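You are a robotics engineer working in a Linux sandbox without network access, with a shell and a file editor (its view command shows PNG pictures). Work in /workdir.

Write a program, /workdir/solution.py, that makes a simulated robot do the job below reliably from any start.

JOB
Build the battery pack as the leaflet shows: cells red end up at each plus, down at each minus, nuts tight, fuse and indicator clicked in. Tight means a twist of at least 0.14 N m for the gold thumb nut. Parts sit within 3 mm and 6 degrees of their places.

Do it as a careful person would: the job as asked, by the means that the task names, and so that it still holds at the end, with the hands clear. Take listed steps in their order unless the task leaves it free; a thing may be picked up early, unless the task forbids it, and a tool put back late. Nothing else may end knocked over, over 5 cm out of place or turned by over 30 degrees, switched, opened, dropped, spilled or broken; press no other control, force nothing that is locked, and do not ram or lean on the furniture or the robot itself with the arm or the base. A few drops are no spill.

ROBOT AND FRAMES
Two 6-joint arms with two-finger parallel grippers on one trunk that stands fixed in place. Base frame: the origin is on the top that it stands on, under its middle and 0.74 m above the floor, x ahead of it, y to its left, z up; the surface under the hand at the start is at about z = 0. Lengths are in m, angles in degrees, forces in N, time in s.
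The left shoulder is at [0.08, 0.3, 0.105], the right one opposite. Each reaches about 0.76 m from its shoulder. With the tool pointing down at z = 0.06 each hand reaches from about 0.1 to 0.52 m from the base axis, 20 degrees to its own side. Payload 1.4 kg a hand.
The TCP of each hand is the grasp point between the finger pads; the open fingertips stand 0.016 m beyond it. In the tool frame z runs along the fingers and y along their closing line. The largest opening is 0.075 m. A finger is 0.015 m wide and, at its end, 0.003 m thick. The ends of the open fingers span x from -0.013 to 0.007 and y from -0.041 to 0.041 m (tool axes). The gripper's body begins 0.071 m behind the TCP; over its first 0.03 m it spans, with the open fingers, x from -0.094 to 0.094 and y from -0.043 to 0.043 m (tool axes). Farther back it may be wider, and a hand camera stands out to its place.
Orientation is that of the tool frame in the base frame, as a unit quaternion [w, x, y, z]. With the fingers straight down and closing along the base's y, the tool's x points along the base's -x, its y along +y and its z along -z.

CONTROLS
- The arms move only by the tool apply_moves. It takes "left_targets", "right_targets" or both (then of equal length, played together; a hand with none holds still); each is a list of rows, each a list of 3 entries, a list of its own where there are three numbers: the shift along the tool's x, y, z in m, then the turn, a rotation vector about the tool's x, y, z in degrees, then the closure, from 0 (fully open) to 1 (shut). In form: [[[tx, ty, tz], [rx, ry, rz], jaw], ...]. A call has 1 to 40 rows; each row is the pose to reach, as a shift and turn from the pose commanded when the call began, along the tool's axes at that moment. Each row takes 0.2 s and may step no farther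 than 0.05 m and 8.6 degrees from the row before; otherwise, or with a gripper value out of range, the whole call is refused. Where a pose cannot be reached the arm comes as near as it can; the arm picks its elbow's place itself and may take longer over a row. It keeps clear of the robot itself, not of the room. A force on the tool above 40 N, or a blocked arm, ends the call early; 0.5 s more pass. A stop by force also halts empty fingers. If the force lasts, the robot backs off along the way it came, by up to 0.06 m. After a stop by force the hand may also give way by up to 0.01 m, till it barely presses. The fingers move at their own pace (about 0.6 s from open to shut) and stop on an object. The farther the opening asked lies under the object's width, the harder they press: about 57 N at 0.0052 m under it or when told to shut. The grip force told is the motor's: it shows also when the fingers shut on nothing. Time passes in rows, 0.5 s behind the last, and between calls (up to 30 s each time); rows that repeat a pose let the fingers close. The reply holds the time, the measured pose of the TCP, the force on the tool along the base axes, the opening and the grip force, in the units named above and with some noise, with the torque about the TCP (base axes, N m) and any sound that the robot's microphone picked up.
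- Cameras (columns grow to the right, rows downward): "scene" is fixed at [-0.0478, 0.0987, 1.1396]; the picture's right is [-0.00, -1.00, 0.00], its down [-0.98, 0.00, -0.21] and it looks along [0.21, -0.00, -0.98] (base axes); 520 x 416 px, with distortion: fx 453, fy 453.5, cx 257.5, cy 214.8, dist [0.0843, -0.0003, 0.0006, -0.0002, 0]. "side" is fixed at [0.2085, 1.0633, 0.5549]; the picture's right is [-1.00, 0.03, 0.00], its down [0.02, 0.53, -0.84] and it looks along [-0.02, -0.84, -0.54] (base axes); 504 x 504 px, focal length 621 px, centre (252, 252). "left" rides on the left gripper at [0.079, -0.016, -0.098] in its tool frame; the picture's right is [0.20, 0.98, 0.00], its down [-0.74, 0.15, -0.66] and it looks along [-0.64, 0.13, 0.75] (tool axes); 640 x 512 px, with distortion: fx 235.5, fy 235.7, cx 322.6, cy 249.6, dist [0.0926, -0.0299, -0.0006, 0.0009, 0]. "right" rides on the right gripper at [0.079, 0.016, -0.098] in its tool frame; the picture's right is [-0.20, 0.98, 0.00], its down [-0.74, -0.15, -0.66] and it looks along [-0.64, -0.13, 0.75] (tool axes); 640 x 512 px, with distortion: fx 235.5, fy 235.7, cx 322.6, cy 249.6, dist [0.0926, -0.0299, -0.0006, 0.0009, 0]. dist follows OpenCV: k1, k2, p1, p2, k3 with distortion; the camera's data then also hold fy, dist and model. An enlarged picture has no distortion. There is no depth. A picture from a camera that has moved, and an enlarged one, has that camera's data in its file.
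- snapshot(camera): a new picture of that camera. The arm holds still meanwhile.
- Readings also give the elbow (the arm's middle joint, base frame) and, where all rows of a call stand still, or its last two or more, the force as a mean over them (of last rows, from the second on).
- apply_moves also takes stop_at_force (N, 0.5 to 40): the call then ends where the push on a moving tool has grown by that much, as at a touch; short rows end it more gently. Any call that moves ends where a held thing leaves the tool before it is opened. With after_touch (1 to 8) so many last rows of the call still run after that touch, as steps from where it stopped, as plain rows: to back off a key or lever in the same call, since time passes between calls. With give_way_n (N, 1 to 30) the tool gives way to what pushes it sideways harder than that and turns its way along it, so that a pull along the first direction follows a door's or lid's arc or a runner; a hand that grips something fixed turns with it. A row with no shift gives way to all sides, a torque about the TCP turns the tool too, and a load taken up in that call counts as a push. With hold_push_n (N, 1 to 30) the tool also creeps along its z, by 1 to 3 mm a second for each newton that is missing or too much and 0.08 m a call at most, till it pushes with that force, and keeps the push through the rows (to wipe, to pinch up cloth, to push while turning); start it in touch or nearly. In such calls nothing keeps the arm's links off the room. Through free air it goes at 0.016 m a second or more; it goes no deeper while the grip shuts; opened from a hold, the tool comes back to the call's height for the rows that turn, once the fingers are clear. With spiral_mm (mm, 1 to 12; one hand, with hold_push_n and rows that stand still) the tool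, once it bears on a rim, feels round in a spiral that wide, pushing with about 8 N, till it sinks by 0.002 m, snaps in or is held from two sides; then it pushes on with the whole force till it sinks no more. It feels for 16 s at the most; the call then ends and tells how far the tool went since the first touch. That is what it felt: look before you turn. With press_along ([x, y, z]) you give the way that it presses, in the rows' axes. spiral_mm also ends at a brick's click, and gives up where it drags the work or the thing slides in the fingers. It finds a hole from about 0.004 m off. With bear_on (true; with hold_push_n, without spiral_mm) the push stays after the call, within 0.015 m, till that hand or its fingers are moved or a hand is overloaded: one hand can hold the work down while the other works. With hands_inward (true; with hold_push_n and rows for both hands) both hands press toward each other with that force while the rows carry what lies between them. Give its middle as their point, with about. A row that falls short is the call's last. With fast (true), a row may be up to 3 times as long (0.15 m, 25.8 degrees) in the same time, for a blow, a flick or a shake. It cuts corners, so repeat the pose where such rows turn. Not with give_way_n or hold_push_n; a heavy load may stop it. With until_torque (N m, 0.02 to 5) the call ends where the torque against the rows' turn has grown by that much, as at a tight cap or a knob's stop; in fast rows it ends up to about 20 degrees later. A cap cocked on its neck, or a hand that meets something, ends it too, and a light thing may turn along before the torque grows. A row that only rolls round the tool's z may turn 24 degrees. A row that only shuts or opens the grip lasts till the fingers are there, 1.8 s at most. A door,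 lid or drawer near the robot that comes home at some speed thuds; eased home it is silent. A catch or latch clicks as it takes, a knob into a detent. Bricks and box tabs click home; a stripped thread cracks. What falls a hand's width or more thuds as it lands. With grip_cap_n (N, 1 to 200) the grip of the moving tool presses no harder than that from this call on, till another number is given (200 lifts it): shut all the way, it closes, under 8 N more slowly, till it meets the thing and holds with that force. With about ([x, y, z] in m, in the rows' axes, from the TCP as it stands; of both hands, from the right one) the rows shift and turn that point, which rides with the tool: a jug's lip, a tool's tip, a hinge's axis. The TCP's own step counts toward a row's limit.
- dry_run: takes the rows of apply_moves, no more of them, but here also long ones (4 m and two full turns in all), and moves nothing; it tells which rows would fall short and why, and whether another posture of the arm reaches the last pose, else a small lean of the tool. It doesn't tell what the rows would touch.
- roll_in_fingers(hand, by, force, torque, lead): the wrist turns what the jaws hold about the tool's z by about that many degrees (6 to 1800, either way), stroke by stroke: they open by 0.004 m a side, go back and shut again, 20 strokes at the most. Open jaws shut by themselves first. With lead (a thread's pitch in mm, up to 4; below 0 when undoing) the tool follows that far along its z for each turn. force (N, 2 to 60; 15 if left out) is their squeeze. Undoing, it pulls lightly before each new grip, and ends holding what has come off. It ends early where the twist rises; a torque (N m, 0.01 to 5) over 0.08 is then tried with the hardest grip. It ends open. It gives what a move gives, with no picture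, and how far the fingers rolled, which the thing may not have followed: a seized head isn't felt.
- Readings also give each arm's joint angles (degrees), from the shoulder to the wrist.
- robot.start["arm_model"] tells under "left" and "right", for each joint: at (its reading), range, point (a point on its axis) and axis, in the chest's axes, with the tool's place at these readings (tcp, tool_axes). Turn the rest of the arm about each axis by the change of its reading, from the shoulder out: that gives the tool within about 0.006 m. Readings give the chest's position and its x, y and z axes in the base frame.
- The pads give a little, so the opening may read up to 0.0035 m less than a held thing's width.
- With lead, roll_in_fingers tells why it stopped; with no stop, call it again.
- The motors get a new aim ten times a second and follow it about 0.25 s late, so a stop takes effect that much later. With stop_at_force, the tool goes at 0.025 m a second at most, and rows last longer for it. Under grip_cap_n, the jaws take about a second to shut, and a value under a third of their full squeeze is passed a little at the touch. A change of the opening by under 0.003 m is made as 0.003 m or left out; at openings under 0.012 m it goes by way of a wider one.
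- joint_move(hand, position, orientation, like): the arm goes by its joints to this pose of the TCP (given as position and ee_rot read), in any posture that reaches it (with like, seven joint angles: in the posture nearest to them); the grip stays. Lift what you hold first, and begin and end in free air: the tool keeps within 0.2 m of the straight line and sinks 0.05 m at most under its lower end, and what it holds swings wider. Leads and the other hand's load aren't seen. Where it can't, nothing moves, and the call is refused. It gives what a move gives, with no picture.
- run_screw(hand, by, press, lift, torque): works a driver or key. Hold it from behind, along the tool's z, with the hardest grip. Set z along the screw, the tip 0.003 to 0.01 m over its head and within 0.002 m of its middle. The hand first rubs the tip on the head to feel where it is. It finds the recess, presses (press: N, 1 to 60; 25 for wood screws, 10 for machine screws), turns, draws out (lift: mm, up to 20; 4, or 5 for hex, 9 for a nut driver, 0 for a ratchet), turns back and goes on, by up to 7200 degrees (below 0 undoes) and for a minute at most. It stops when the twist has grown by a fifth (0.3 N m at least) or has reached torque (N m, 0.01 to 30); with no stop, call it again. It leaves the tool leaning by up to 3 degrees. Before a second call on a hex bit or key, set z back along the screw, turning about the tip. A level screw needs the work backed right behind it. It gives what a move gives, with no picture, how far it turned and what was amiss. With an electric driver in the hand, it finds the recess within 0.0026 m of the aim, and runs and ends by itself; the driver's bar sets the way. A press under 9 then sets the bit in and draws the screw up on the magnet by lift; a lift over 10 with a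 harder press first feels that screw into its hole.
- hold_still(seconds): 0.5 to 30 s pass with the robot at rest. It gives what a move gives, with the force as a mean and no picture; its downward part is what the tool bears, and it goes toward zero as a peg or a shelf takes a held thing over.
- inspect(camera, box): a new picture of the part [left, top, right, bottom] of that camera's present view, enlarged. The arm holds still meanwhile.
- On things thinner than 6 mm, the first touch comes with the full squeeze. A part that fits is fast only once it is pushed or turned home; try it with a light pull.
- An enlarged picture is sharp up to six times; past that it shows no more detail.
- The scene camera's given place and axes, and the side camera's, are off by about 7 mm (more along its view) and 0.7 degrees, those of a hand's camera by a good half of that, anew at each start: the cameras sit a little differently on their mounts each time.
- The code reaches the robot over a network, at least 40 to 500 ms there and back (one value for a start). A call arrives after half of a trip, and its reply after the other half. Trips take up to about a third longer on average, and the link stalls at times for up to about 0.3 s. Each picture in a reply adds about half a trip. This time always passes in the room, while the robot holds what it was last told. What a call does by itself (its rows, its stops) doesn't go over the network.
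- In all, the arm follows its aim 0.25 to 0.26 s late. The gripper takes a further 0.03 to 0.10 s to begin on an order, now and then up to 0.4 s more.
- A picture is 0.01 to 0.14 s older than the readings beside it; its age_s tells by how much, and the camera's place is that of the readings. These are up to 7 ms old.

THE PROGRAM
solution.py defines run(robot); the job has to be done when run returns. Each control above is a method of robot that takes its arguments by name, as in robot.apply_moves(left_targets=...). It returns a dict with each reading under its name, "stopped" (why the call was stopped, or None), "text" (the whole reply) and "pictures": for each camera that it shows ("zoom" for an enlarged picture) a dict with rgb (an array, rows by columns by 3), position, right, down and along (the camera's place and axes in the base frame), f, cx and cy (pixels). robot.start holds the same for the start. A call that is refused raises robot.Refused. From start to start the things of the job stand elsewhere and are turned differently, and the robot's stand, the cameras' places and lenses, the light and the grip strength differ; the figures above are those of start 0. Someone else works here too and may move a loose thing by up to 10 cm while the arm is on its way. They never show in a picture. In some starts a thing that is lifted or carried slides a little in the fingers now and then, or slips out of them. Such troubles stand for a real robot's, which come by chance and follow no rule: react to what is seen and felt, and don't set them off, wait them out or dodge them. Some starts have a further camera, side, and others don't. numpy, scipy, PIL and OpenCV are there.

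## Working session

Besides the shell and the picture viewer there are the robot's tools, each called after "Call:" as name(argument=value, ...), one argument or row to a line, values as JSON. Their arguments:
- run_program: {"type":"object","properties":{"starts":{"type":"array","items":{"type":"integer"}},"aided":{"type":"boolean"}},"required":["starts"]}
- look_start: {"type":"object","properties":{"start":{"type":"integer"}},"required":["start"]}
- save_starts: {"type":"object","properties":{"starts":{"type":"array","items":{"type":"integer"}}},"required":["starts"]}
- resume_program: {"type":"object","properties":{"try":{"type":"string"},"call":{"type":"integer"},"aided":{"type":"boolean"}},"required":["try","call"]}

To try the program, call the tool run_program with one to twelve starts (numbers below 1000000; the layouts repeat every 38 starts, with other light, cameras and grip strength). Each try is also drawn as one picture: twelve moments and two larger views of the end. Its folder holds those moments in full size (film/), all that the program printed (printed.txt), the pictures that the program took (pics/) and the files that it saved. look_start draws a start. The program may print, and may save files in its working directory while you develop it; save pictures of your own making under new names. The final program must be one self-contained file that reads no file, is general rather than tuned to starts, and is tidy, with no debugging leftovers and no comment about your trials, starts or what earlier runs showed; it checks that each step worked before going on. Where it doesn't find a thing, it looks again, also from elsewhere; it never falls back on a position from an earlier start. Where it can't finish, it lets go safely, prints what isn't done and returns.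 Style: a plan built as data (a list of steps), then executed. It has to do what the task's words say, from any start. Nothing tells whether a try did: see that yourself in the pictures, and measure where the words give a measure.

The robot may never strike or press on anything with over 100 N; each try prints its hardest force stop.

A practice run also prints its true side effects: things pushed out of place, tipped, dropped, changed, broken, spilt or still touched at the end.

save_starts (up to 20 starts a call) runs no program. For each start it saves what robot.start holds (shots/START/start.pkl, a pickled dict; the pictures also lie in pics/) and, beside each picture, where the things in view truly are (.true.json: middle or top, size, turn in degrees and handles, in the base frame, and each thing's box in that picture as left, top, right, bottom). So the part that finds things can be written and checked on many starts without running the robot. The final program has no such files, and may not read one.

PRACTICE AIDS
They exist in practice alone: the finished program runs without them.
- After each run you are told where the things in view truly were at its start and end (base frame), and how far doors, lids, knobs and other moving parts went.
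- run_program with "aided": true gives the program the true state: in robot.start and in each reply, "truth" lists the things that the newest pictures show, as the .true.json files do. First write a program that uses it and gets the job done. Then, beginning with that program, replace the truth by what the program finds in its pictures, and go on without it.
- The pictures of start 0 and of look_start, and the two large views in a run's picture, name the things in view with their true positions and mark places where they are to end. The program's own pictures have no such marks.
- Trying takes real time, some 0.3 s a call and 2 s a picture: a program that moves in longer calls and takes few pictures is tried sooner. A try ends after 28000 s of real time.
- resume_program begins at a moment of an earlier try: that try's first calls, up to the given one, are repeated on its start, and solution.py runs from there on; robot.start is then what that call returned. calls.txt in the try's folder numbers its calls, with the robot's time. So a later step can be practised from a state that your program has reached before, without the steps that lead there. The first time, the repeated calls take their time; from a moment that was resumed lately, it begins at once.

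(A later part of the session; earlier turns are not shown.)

View /workdir/view/a.png

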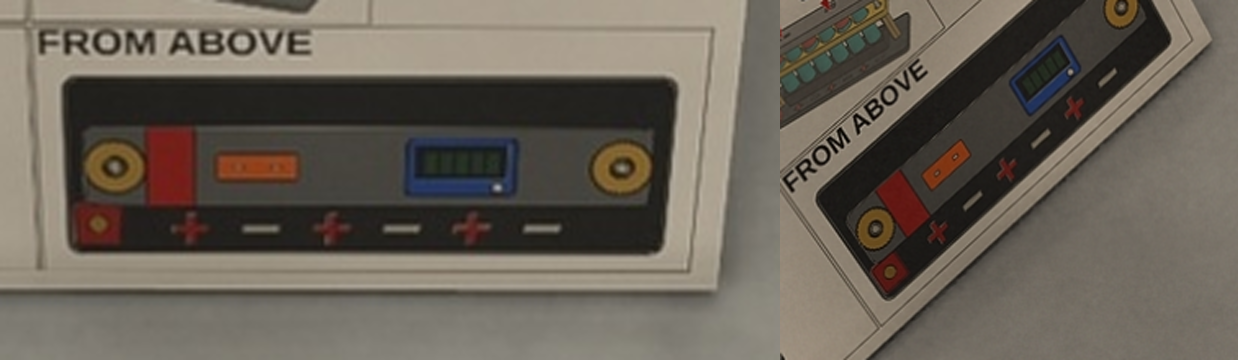

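```bash
cd /workdir; ls -la . src dev; wc -l src/*.py dev/*.py; cat src/a_geom.py src/b_sight.py
```

```text
.:
total 44
drwxr-xr-x  9 agent agent 4096 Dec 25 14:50 .
drwxr-xr-x 22 root  root  4096 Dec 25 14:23 ..
drwxr-xr-x  3 agent agent 4096 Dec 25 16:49 dev
drwxr-xr-x  2 agent agent 4096 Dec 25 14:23 pics
drwxr-xr-x 42 agent agent 4096 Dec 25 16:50 runs
drwxr-xr-x 42 agent agent 4096 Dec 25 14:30 shots
-rw-r--r--  1 agent agent  711 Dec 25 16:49 solution.py
drwxr-xr-x  3 agent agent 4096 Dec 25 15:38 src
drwxr-xr-x  3 agent agent 4096 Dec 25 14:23 start0
drwxr-xr-x  2 agent agent 4096 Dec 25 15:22 view

dev:
total 29184
drwxr-xr-x 3 agent agent     4096 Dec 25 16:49 .
drwxr-xr-x 9 agent agent     4096 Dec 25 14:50 ..
drwxr-xr-x 2 agent agent     4096 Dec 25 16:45 __pycache__
-rw-r--r-- 1 agent agent      795 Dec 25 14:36 an1.py
-rw-r--r-- 1 agent agent    19848 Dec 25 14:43 armdata.pkl
-rw-r--r-- 1 agent agent     2572 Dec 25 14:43 armfit.py
-rw-r--r-- 1 agent agent      850 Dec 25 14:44 armfit2.py
-rw-r--r-- 1 agent agent     2019 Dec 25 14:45 armfit3.py
-rw-r--r-- 1 agent agent     1321 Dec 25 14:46 armfit4.py
-rw-r--r-- 1 agent agent 29709184 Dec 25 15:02 basefits.pkl
-rw-r--r-- 1 agent agent     1896 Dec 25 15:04 bundle.py
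-rw-r--r-- 1 agent agent     5630 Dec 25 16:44 drv.py
-rw-r--r-- 1 agent agent     1309 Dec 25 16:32 fric.py
-rw-r--r-- 1 agent agent      904 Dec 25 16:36 fric2.py
-rw-r--r-- 1 agent agent      372 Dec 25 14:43 g_base.pkl
-rw-r--r-- 1 agent agent     2343 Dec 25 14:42 geo.py
-rw-r--r-- 1 agent agent     2853 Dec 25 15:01 geo2.py
-rw-r--r-- 1 agent agent     1412 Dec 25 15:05 geo3.py
-rw-r--r-- 1 agent agent     2273 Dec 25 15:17 geo4.py
-rw-r--r-- 1 agent agent      800 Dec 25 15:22 geo5.py
-rw-r--r-- 1 agent agent      703 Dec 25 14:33 kin0.py
-rw-r--r-- 1 agent agent      602 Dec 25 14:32 mont.py
-rw-r--r-- 1 agent agent     2147 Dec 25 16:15 nutx.py
-rw-r--r-- 1 agent agent     2791 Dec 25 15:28 off.py
-rw-r--r-- 1 agent agent     1601 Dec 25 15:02 opt.py
-rw-r--r-- 1 agent agent     1514 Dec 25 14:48 rect.py
-rw-r--r-- 1 agent agent     1168 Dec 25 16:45 selfc.py
-rw-r--r-- 1 agent agent      654 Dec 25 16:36 stiff.py
-rw-r--r-- 1 agent agent      632 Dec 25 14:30 survey.py
-rw-r--r-- 1 agent agent     1943 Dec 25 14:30 survey2.py
-rw-r--r-- 1 agent agent      841 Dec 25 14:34 t1.py
-rw-r--r-- 1 agent agent      453 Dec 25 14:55 t2.py
-rw-r--r-- 1 agent agent     1137 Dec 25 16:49 t3.py
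-rw-r--r-- 1 agent agent     1249 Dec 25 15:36 why.py
-rw-r--r-- 1 agent agent     5682 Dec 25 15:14 xl2.py
-rw-r--r-- 1 agent agent     4748 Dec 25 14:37 xlib.py

src:
total 116
drwxr-xr-x 3 agent agent  4096 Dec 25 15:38 .
drwxr-xr-x 9 agent agent  4096 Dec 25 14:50 ..
drwxr-xr-x 2 agent agent  4096 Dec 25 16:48 __pycache__
-rw-r--r-- 1 agent agent  7196 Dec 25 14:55 a_geom.py
-rw-r--r-- 1 agent agent 16646 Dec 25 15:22 b_sight.py
-rw-r--r-- 1 agent agent  8305 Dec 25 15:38 c_parts.py
-rw-r--r-- 1 agent agent  6523 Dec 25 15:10 d_belief.py
-rw-r--r-- 1 agent agent  5248 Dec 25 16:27 e_arm.py
-rw-r--r-- 1 agent agent  8284 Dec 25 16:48 f_bench.py
-rw-r--r-- 1 agent agent  8856 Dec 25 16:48 g_eyes.py
-rw-r--r-- 1 agent agent 10600 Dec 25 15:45 h_plan.py
-rw-r--r-- 1 agent agent  8200 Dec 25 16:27 j_work.py
   190 src/a_geom.py
   351 src/b_sight.py
   157 src/c_parts.py
   168 src/d_belief.py
   116 src/e_arm.py
   166 src/f_bench.py
   172 src/g_eyes.py
   213 src/h_plan.py
   195 src/j_work.py
    13 dev/an1.py
    50 dev/armfit.py
    20 dev/armfit2.py
    37 dev/armfit3.py
    21 dev/armfit4.py
    28 dev/bundle.py
    88 dev/drv.py
    20 dev/fric.py
    10 dev/fric2.py
    36 dev/geo.py
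    44 dev/geo2.py
    18 dev/geo3.py
    32 dev/geo4.py
     9 dev/geo5.py
    16 dev/kin0.py
    11 dev/mont.py
    29 dev/nutx.py
    47 dev/off.py
    36 dev/opt.py
    24 dev/rect.py
    22 dev/selfc.py
    10 dev/stiff.py
     9 dev/survey.py
    25 dev/survey2.py
    18 dev/t1.py
     8 dev/t2.py
    14 dev/t3.py
    16 dev/why.py
    78 dev/xl2.py
    94 dev/xlib.py
  2611 total
import math

import cv2
import numpy as np
from scipy.spatial.transform import Rotation

# ---------------------------------------------------------------- geometry

MM = 0.001
X, Y, Z = np.eye(3)
DOWN = np.diag([-1.0, 1.0, -1.0])


def unit(v):
    v = np.asarray(v, float)
    return v / np.linalg.norm(v)


def rot(axis, deg):
    """The turn about an axis by one angle, or by each of many."""
    x, y, z = unit(axis)
    K = np.array([[0, -z, y], [z, 0, -x], [-y, x, 0]])
    a = np.radians(np.asarray(deg, float))[..., None, None]
    return np.eye(3) + np.sin(a) * K + (1 - np.cos(a)) * (K @ K)


def rot_of(vec):
    return cv2.Rodrigues(np.array(vec, float))[0]


def vec_of(R):
    return Rotation.from_matrix(R).as_rotvec()


def pose(p=(0, 0, 0), R=np.eye(3)):
    p, R = np.asarray(p, float), np.asarray(R, float)
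    T = np.zeros(np.broadcast_shapes(p.shape[:-1], R.shape[:-2]) + (4, 4))
    T[..., :3, :3], T[..., :3, 3], T[..., 3, 3] = R, p, 1
    return T


def spin(axis, deg):
    return pose(R=rot(axis, deg))


def inv(T):
    R = np.swapaxes(T[..., :3, :3], -1, -2)
    return pose(-(R @ T[..., :3, 3:])[..., 0], R)


def carry(T, points):
    return np.asarray(points, float) @ T[:3, :3].T + T[:3, 3]


def shifted(T, d):
    return pose(T[..., :3, 3] + d, T[..., :3, :3])


def nudge(T, step):
    """A pose shifted and turned in its own frame."""
    return T @ pose(step[:3], rot_of(step[3:]))


def offset(A, B):
    """The nudge that takes A to B."""
    D = inv(A) @ B
    return np.r_[D[:3, 3], vec_of(D[:3, :3])]


def blend(A, B, s):
    return nudge(A, s * offset(A, B))


def gap(A, B):
    """Distance (m) and angle (degrees) between two poses."""
    cos = (np.trace(A[:3, :3].T @ B[:3, :3]) - 1) / 2
    return float(np.linalg.norm(A[:3, 3] - B[:3, 3])), math.degrees(math.acos(min(1, max(-1, cos))))


def angle(a, b):
    return math.degrees(math.acos(min(1, max(-1, float(unit(a) @ unit(b))))))


def wrap(deg):
    return (deg + 180) % 360 - 180


def yaw_of(T):
    return math.degrees(math.atan2(T[1, 0], T[0, 0]))


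def flat(x, y, z, yaw):
    return pose((x, y, z), rot(Z, yaw))


def adjoint(T):
    """Turns a nudge in the frame T into the same nudge in T's parent frame."""
    R, (x, y, z) = T[:3, :3], T[:3, 3]
    A = np.zeros((6, 6))
    A[:3, :3] = A[3:, 3:] = R
    A[:3, 3:] = np.array([[0, -z, y], [z, 0, -x], [-y, x, 0]]) @ R
    return A


def spread_of(shift, turn, R=np.eye(3)):
    """A covariance from likely shifts (mm) and turns (degrees), for a thing turned by R from their axes."""
    A = adjoint(pose(R=R.T))
    return A @ np.diag(np.r_[np.broadcast_to(shift, 3) * MM, np.radians(np.broadcast_to(turn, 3))] ** 2) @ A.T


# -------------------------------------------------------------- kinematics

class Chain:
    """One arm's six joints (degrees), measured out from the robot's arm model."""

    def __init__(self, model, chest):
        keep = [0, 1, 3, 4, 5, 6]
        points = np.array(model["point"], float)[keep]
        axes = np.array([unit(model["axis"][j]) for j in keep])
        tcp = np.array(model["tcp"], float)
        self.limits = np.array(model["range"], float)[keep]
        square = [0, 0, 90, 90, 90, 0]
        for j, k in enumerate(keep):
            R = rot(axes[j], square[j] - model["at"][k])
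            points[j + 1:] = points[j] + (points[j + 1:] - points[j]) @ R.T
            axes[j + 1:] = axes[j + 1:] @ R.T
            tcp = points[j] + R @ (tcp - points[j])
        points, tcp = points + chest, tcp + chest
        self.foot = np.r_[points[0, :2], 0]
        self.sense = np.sign([axes[0, 2], axes[4, 0], axes[5, 2]])
        self.shoulder = np.array([points[1, 0] - points[0, 0], points[1, 2]])
        fore = points[3] - points[2]
        self.lengths = np.array([points[2, 2] - points[1, 2], math.hypot(fore[0], fore[2]),
                                 points[3, 2] - points[4, 2]])
        self.crook = math.degrees(math.atan2(fore[0], fore[2])) - 90
        self.wrist = np.array([tcp[0] - points[5, 0], 0, tcp[2] - points[4, 2]])

    def links(self, q):
        """The shoulder, elbow, wrist and wrist centre, and the tool's pose."""
        q = np.asarray(q, float)
        swing = rot(Z, self.sense[0] * q[..., 0])
        pitch = np.cumsum(q[..., 1:4], -1)
        a = np.radians(pitch + [0, self.crook, 0])
        steps = self.lengths[:, None] * np.stack([np.sin(a), np.cos(a)], -1)
        plane = self.shoulder + np.cumsum(np.concatenate([0 * steps[..., :1, :], steps], -2), -2)
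        joints = plane[..., :1] * swing[..., None, :, 0] + plane[..., 1:] * Z + self.foot
        R = (swing @ rot(Y, pitch[..., 2] - 180) @ rot(X, self.sense[1] * (q[..., 4] - 90))
             @ rot(Z, self.sense[2] * q[..., 5]))
        return joints, pose(joints[..., 3, :] + R @ self.wrist, R @ DOWN)

    def tool(self, q):
        return self.links(q)[1]

    def solve(self, T):
        """The elbow-up joint angles for tool poses, whatever the limits (too far gives a wild elbow)."""
        R = T[..., :3, :3] @ DOWN
        centre = T[..., :3, 3] - R @ self.wrist - self.foot
        swing = np.degrees(np.arctan2(centre[..., 1], centre[..., 0]))
        M = rot(Z, -swing) @ R
        pitch = (np.degrees(np.arctan2(M[..., 0, 2], M[..., 2, 2])) + 250) % 360 - 70
        side = -np.degrees(np.arcsin(np.clip(M[..., 1, 2], -1, 1)))
        roll = np.degrees(np.arctan2(M[..., 1, 0], M[..., 1, 1]))
        upper, fore, neck = self.lengths
        r = np.hypot(centre[..., 0], centre[..., 1]) - neck * np.sin(np.radians(pitch)) - self.shoulder[0]
        h = centre[..., 2] - neck * np.cos(np.radians(pitch)) - self.shoulder[1]
        cos = (r * r + h * h - upper ** 2 - fore ** 2) / (2 * upper * fore)
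        bend = np.arccos(np.clip(cos, -1, 1))
        lift = np.degrees(np.arctan2(r, h) - np.arctan2(fore * np.sin(bend), upper + fore * np.cos(bend)))
        elbow = np.degrees(bend) - self.crook
        return np.stack([self.sense[0] * swing, lift, np.where(cos < 0.97, elbow, -90), pitch - lift - elbow,
                         90 + self.sense[1] * side, self.sense[2] * roll], -1)

    def room(self, q):
        """Degrees to the nearest joint limit (below zero: beyond it); a straight wrist counts as one."""
        room = np.minimum(q - self.limits[:, 0], self.limits[:, 1] - q)
        return (room - [0, 0, 0, 0, 12, 0]).min(-1)

    def loads(self, q):
        """Roughly the torques (N m) that the arm's weight puts on its joints."""
        joints, T = self.links(q)
        swing = rot(Z, self.sense[0] * q[..., 0])
        hand = T[..., :3, 3] + T[..., :3, :3] @ [-0.02, 0, -0.09]
        out = lambda p: ((p - self.foot) * swing[..., 0]).sum(-1)
        r = [out(joints[..., k, :]) for k in range(4)] + [out(hand)]
        moment = np.cross(hand - joints[..., 3, :], -9.0 * Z)
        side_axis = (swing @ rot(Y, q[..., 1:4].sum(-1) - 180))[..., 0] * self.sense[1]
        wrist = 4.0 * (r[3] - r[2]) + 9.0 * (r[4] - r[2])
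        elbow = wrist + 22.0 * (r[2] - r[1])
        return np.stack([0 * wrist, elbow + 34.0 * (r[1] - r[0]), elbow, wrist, (moment * side_axis).sum(-1),
                         -(moment * T[..., :3, 2]).sum(-1) * self.sense[2]], -1)
import math

import cv2
import numpy as np
from scipy.linalg import block_diag
from scipy.spatial import ConvexHull

from a_geom import *

# ------------------------------------------------------------------- sight

# What rises from outside an outline to inside it: weights for log red, green and blue, and its full value.
CUES = {"red": (1.3, -1.3, 0, 1.3), "teal": (-1.4, 1.4, 0, 1.1), "yellow": (0.6, 0.6, -1.2, 1.5),
        "gold": (1.6, 0.4, -2.0, 1.6), "orange": (1.1, 0, -1.1, 0.9), "blue": (-1.1, 0, 1.1, 0.9),
        "green": (-3.0, 3.0, 0, 9), "hole": (-0.6, -0.6, 1.2, 1.5), "dark": (-0.9, -0.9, -0.9, 99),
        "bright": (0.9, 0.9, 0.9, 99), "any": (0, 0, 0, 0), "none": (0, 0, 0, 0)}
GLARE = math.log(218 + 12)
EDGE_TRUST = 0.3
EDGE_SWELL = 0.6


class View:
    """A picture with its camera."""

    def __init__(self, picture):
        self.rgb = picture["rgb"]
        axes = np.array([picture["right"], picture["down"], picture["along"]], float).T
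        u, _, vt = np.linalg.svd(axes)
        self.told = pose(picture["position"], u @ vt)
        self.pose = self.told
        self.f = np.array([picture["f"], picture.get("fy", picture["f"])], float)
        self.c = np.array([picture["cx"], picture["cy"]], float)
        self.dist = np.array(picture.get("dist", np.zeros(5)), float)
        self.size = np.array(self.rgb.shape[1::-1])
        self.smooth = cv2.GaussianBlur(self.rgb.astype(np.float32), (0, 0), 0.8)

    def pixels(self, points):
        """Pixels of points given in the camera's frame."""
        x = points[:, :2] / np.maximum(points[:, 2:], 1e-3)
        if self.dist.any():
            r2 = np.minimum((x * x).sum(1, keepdims=True), 3.0)
            x = x * (1 + self.dist[0] * r2 + self.dist[1] * r2 * r2)
        return x * self.f + self.c

    def project(self, points):
        return self.pixels(carry(inv(self.pose), np.atleast_2d(points)))

    def rays(self, uv):
        """Directions in the base frame through pixels."""
        seen = (np.atleast_2d(np.asarray(uv, float)) - self.c) / self.f
        x = seen
        for _ in range(8 if self.dist.any() else 0):
            r2 = np.minimum((x * x).sum(1, keepdims=True), 3.0)
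            x = seen / (1 + self.dist[0] * r2 + self.dist[1] * r2 * r2)
        return np.c_[x, np.ones(len(x))] @ self.pose[:3, :3].T

    def at_height(self, uv, z):
        d = self.rays(uv)
        return self.pose[:3, 3] + d * ((z - self.pose[2, 3]) / np.minimum(d[:, 2:], -1e-3))

    def within(self, uv, margin=0):
        return ((uv >= margin) & (uv <= self.size - 1 - margin)).all(-1)


class Solid:
    """A convex piece of a thing, given by its corners in mm."""

    def __init__(self, corners, cue):
        self.corners = np.asarray(corners, float) * MM
        self.cue = cue
        self.hull = ConvexHull(self.corners)
        self.planes = np.unique(self.hull.equations.round(7), axis=0)
        self.middle = (self.corners.min(0) + self.corners.max(0)) / 2
        self.half = self.corners.max(0) - self.middle
        self.radius = np.linalg.norm(self.corners - self.middle, axis=1).max()

    def distance(self, points, far):
        """How far points are outside it, at the least; exact enough up to far."""
        d = np.linalg.norm(np.maximum(np.abs(points - self.middle) - self.half, 0), axis=1)
        near = d < far
        if near.any():
            faces = (points[near] @ self.planes[:, :3].T + self.planes[:, 3]).max(1)
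            d[near] = np.where(d[near] > 0, np.maximum(d[near], faces), faces)
        return d

    def skin(self, spacing):
        """Points all over its surface, its corners first."""
        points = [self.corners]
        for a, b, c in self.corners[self.hull.simplices]:
            n = math.ceil(2 * max(np.linalg.norm(b - a), np.linalg.norm(c - a)) / spacing)
            i, j = np.triu_indices(n + 1)
            points.append(a + np.outer(i / n, b - a) + np.outer(1 - j / n, c - a))
        points = np.vstack(points)
        cells = np.rint((points - self.middle) / (self.half / np.ceil(self.half / spacing)))
        return points[np.unique(cells, axis=0, return_index=True)[1]]

    def crossing(self, eye, points, grow=0.0):
        """Which rays from the eye through the points meet it, and where first (1: at the point)."""
        d = points - eye
        to = self.middle - eye
        near = to @ to - (d @ to) ** 2 / (d * d).sum(1) < (self.radius + abs(grow)) ** 2
        hit, first = np.zeros(len(d), bool), np.full(len(d), np.inf)
        if near.any():
            slope = d[near] @ self.planes[:, :3].T
            t = (grow - self.planes[:, 3] - self.planes[:, :3] @ eye) / np.where(slope == 0, 1e-12, slope)
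            enter = np.where(slope < 0, t, -np.inf).max(1)
            leave = np.where(slope >= 0, t, np.inf).min(1)
            hit[near] = (enter < leave) & (leave > 0)
            first[near] = enter
        return hit, first


class Mark:
    """A flat outline on a thing (mm, anticlockwise from outside), maybe seen through a window."""

    def __init__(self, outline, cue, window=None):
        self.outline = np.asarray(outline, float) * MM
        self.cue = cue
        self.window = None if window is None else np.asarray(window, float) * MM
        spokes = self.outline - self.outline.mean(0)
        self.normal = unit(np.cross(spokes, np.roll(spokes, -1, 0)).sum(0))


class Shape:
    def __init__(self, solids, marks=()):
        self.solids, self.marks = list(solids), list(marks)
        self.corners = np.vstack([s.corners for s in self.solids])
        self.middle = (self.corners.min(0) + self.corners.max(0)) / 2
        self.half = self.corners.max(0) - self.middle
        self.radius = float(np.linalg.norm(self.half))

    def distance(self, points, far):
        d = np.full(len(points), far)
        near = (np.abs(points - self.middle) < self.half + far).all(1)
        if near.any():
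            d[near] = np.min([solid.distance(points[near], far) for solid in self.solids], 0)
        return d


def ring(x, y, z, r, n=24, phase=0.0):
    a = np.radians(phase) + np.arange(n) * 2 * math.pi / n
    return np.c_[x + r * np.cos(a), y + r * np.sin(a), np.full(n, float(z))]


def oblong(x, y, z, length, width, round_by=0.0):
    signs = ((1, 1), (-1, 1), (-1, -1), (1, -1))
    steps = (0, 30, 60, 90) if round_by else (0,)
    return np.array([[x + i * (length / 2 - round_by) + round_by * math.cos(math.radians(90 * k + a)),
                      y + j * (width / 2 - round_by) + round_by * math.sin(math.radians(90 * k + a)), z]
                     for k, (i, j) in enumerate(signs) for a in steps])


def block(x, y, z0, z1, length, width, cue, round_by=0.0, bevel=0.0):
    layers = [(z0 + bevel, 0), (z1 - bevel, 0)] + ([(z0, bevel), (z1, bevel)] if bevel else [])
    return Solid(np.vstack([oblong(x, y, z, length - 2 * b, width - 2 * b, max(round_by - b, 0))
                            for z, b in layers]), cue)


def turned(x, y, profile, cue, n=24, phase=0.0):
    return Solid(np.vstack([ring(x, y, z, r, n, phase) for z, r in profile]), cue)


def along_outline(loop, uv, spacing):
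    """Points at even spacing in the picture round a closed loop, and the loop's direction there."""
    step = np.roll(loop, -1, 0) - loop
    length = np.linalg.norm(np.roll(uv, -1, 0) - uv, axis=1)
    ends = np.cumsum(length)
    count = int(min(max(ends[-1] / spacing, 8), 400))
    s = (np.arange(count) + 0.5) * ends[-1] / count
    k = np.minimum(np.searchsorted(ends, s), len(loop) - 1)
    part = 1 - (ends[k] - s) / np.maximum(length[k], 1e-9)
    return loop[k] + step[k] * part[:, None], step[k]


def seen_through(eye, points, loop):
    """Which rays from the eye through the points pass inside a convex loop."""
    sides = np.cross(loop - eye, np.roll(loop, -1, 0) - eye)
    side = (points - eye) @ sides.T
    return (side > 0).all(1) | (side < 0).all(1)


def outlines(view, shape, T, others=(), spacing=5.0):
    """The shape's visible outline points at the pose T (camera frame).

    Gives the points (shape's frame), the outward normals in the picture and the cues."""
    eye = inv(T)[:3, 3]
    found = []

    def add(loop, cue, own=None, through=None, depth=None):
        uv = view.pixels(carry(T, loop))
        p, d = along_outline(loop, uv, spacing)
        if through is not None:
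            keep = seen_through(eye, p, through)
            p, d = p[keep], d[keep]
        area = np.sum(uv[:, 0] * np.roll(uv[:, 1], -1) - uv[:, 1] * np.roll(uv[:, 0], -1))
        near = np.ones(len(p)) if depth is None else (depth[0] - eye) @ depth[1] / ((p - eye) @ depth[1])
        found.append((p, d * np.sign(area), [cue] * len(p), np.full(len(p), -1 if own is None else own), near))

    for k, solid in enumerate(shape.solids):
        local = carry(T, solid.corners)
        if solid.cue != "none" and local[:, 2].min() > 0.01:
            flat_uv = (local[:, :2] / local[:, 2:]).astype(np.float32)
            add(solid.corners[cv2.convexHull(flat_uv * 1000, returnPoints=False)[:, 0]], solid.cue, own=k)
    for mark in shape.marks:
        if unit(eye - mark.outline[0]) @ mark.normal > 0.15 and carry(T, mark.outline)[:, 2].min() > 0.01:
            if mark.window is None:
                add(mark.outline, mark.cue)
            else:
                add(mark.outline, mark.cue, through=mark.window, depth=(mark.window[0], mark.normal))
                add(mark.window, mark.cue, through=mark.outline)
    if not found:
        return np.zeros((0, 3)), np.zeros((0, 2)), np.array([], str)
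    p, d, cue, own, near = (np.concatenate([f[i] for f in found]) for i in range(5))
    local = carry(T, p)
    keep = view.within(view.pixels(local), 3)
    reach = np.linalg.norm(p - eye, axis=1)
    for k, solid in enumerate(shape.solids):
        hit, first = solid.crossing(eye, p)
        hidden = hit & (first < near - np.where(own < 0, 0.003, 0.0003) / reach)
        keep &= (own == k) | ~(hidden | (hit & (own >= 0) & (cue == solid.cue)))
    for other, where, grow in others:
        back = inv(where)
        there = carry(back, local)
        for solid in other.solids:
            hit, first = solid.crossing(back[:3, 3], there, grow)
            keep &= ~(hit & (first < near + grow / reach))
    p, d, cue, local = p[keep], d[keep], cue[keep], local[keep]
    ahead = local + d @ T[:3, :3].T * (1e-4 / np.linalg.norm(d, axis=1, keepdims=True))
    t = view.pixels(ahead) - view.pixels(local)
    t /= np.maximum(np.linalg.norm(t, axis=1, keepdims=True), 1e-9)
    return p, np.c_[t[:, 1], -t[:, 0]], cue


def cue_match(inner, outer, cue):
    """How well the log colours on both sides of outline points (first axis) suit their cues."""
    kinds = np.array([CUES[c] for c in cue], np.float32)
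    full = kinds[:, 3:]
    shiny = (np.asarray(cue) == "gold")[:, None]
    inside, outside = (np.clip(np.einsum("nkc,nc->nk", log, kinds[:, :3])
                               + shiny * 10 * np.maximum(log[..., 0] - GLARE, 0), -full, full) for log in (inner, outer))
    match, plain = inside - outside, ~kinds.any(1)
    match[plain] = np.linalg.norm((inner - outer)[plain], axis=2) * 1.5
    return match / 0.5


def sample(image, uv):
    uv = uv.astype(np.float32)
    return cv2.remap(image, uv[..., 0], uv[..., 1], cv2.INTER_LINEAR, borderMode=cv2.BORDER_REPLICATE)


def edges_along(view, uv, normal, cue, reach):
    """The strengths and exact places of the right kind of edges, pixel by pixel along each normal."""
    colour = sample(view.smooth, uv[:, None] + normal[:, None] * np.arange(-reach - 4, reach + 5)[None, :, None])
    slope = np.linalg.norm(colour[:, 4:-2] - colour[:, 2:-4], axis=2)
    log = np.log(colour + 12)
    left, mid, right = slope[:, :-2], slope[:, 1:-1], slope[:, 2:]
    peak = (mid >= left) & (mid > right)
    strength = np.clip(cue_match(log[:, 2:-6], log[:, 6:-2], cue), 0, 1) * mid / (mid + 8) * peak
    return strength, np.arange(-reach, reach + 1) + 0.5 * (right - left) / np.maximum(2 * mid - left - right, 1e-6) * peak


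def picture_slopes(view, T, p):
    """The pixels of a shape's points, and how they move as the shape is nudged."""
    local = carry(T, p)
    uv = view.pixels(local)
    by_shift = np.stack([view.pixels(local + 1e-5 * e) - uv for e in T[:3, :3].T], 2) / 1e-5
    return uv, np.concatenate([by_shift, np.cross(p[:, None], by_shift)], 2)


class Fit:
    """A shape's pose in a camera's frame, what the picture tells of it, and how well it matched."""

    def __init__(self, T, information=np.zeros((6, 6)), pull=np.zeros(6), score=0.0, count=0):
        self.T, self.information, self.pull, self.score, self.count = T, information, pull, score, count


class Fitter:
    """Lays a shape's outlines on a picture's edges, from a guess with the covariance spread."""

    def __init__(self, view, shape, guess, spread, others=()):
        self.view, self.shape, self.guess, self.spread, self.others = view, shape, guess, spread, others
        self.prior = np.linalg.inv(spread)
        self.rng = np.random.default_rng(0)

    def search(self, T, scale, count, keep=1):
        """The best of many random poses round T, and how many pixels they were spread over."""
        view = self.view
        p, normal, cue = outlines(view, self.shape, T, self.others, spacing=9)
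        if len(p) < 8:
            return [T], 0.0
        thin = slice(None, None, 1 + len(p) // 160)
        p, normal, cue = p[thin], normal[thin], cue[thin]
        uv, slopes = picture_slopes(view, T, p)
        trials = self.rng.standard_normal((count, 6)) @ np.linalg.cholesky(self.spread).T * scale
        trials[0] = 0
        at = np.einsum("nij,kj->nki", slopes, trials)
        loose = float(np.sqrt((at ** 2).mean()))
        depth = float(np.clip(loose / 3, 2.0, max(np.sqrt(np.linalg.eigvalsh(np.cov(uv.T))[0]) / 2, 2.0)))
        shrink = max(depth / 2, 1.0)
        small = cv2.resize(view.smooth, None, fx=1 / shrink, fy=1 / shrink, interpolation=cv2.INTER_AREA)
        log = np.log(small + 12)
        inner, outer = (sample(log, (at + (uv + side * depth * normal)[:, None] + 0.5) / shrink - 0.5)
                        for side in (-1, 1))
        total = trials + offset(self.guess, T)
        merit = np.tanh(cue_match(inner, outer, cue)).mean(0) - 0.003 * ((total @ self.prior) * total).sum(1)
        best = []
        for k in np.argsort(-merit)[:60]:
            if len(best) < keep and merit[k] > 0.7 * merit.max() and all(
                    np.sqrt(((at[:, k] - at[:, j]) ** 2).mean()) > 0.6 * loose for j in best):
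                best.append(k)
        return [nudge(T, trials[k]) for k in best or [0]], loose

    def polish(self, T, widths):
        prior = block_diag(self.prior, EDGE_SWELL ** -2)
        swell = 0.0
        for width in widths:
            p, normal, cue = outlines(self.view, self.shape, T, self.others)
            if len(p) < 10:
                return Fit(self.guess)
            uv, slopes = picture_slopes(self.view, T, p)
            J = np.c_[np.einsum("ni,nij->nj", normal, slopes), np.ones(len(p))]
            strength, place = edges_along(self.view, uv, normal, cue, int(3 * width) + 1)
            step, rows, behind = np.r_[np.zeros(6), swell], np.arange(len(p)), np.r_[offset(self.guess, T), 0]
            for _ in range(4):
                like = strength * np.exp(-0.5 * ((place - (J @ step)[:, None]) / width) ** 2)
                best = like.argmax(1)
                weight = like[rows, best]
                information = (J.T * weight) @ J * EDGE_TRUST
                pull = (J.T * weight) @ place[rows, best] * EDGE_TRUST
                step = np.linalg.solve(information + prior, pull - prior @ behind)
            T, swell = nudge(T, step[:6]), step[6]
        share = information[:6, 6] / (information[6, 6] + prior[6, 6])
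        return Fit(T, information[:6, :6] - np.outer(share, information[:6, 6]), (pull - information @ step)[:6],
                   float(np.minimum(weight / 0.5, 1).mean()), len(p))

    def fit(self):
        starts, loose = self.search(self.guess, 1.3, 1500, keep=3)
        fits = []
        for T in starts if loose > 2.5 else [self.guess]:
            scale, left = 1.3, loose
            while left > 6:
                scale, left = scale * 0.45, left * 0.45
                T = self.search(T, scale, 500)[0][0]
            fits.append(self.polish(T, np.geomspace(np.clip(loose / 2, 3, 14), 1.2, 3 if loose < 6 else 7)))
            if fits[-1].score > 0.9:
                break
        return max(fits, key=lambda fit: fit.score)


def fit_shape(view, shape, guess, spread, others=()):
    return Fitter(view, shape, guess, spread, others).fit()
```

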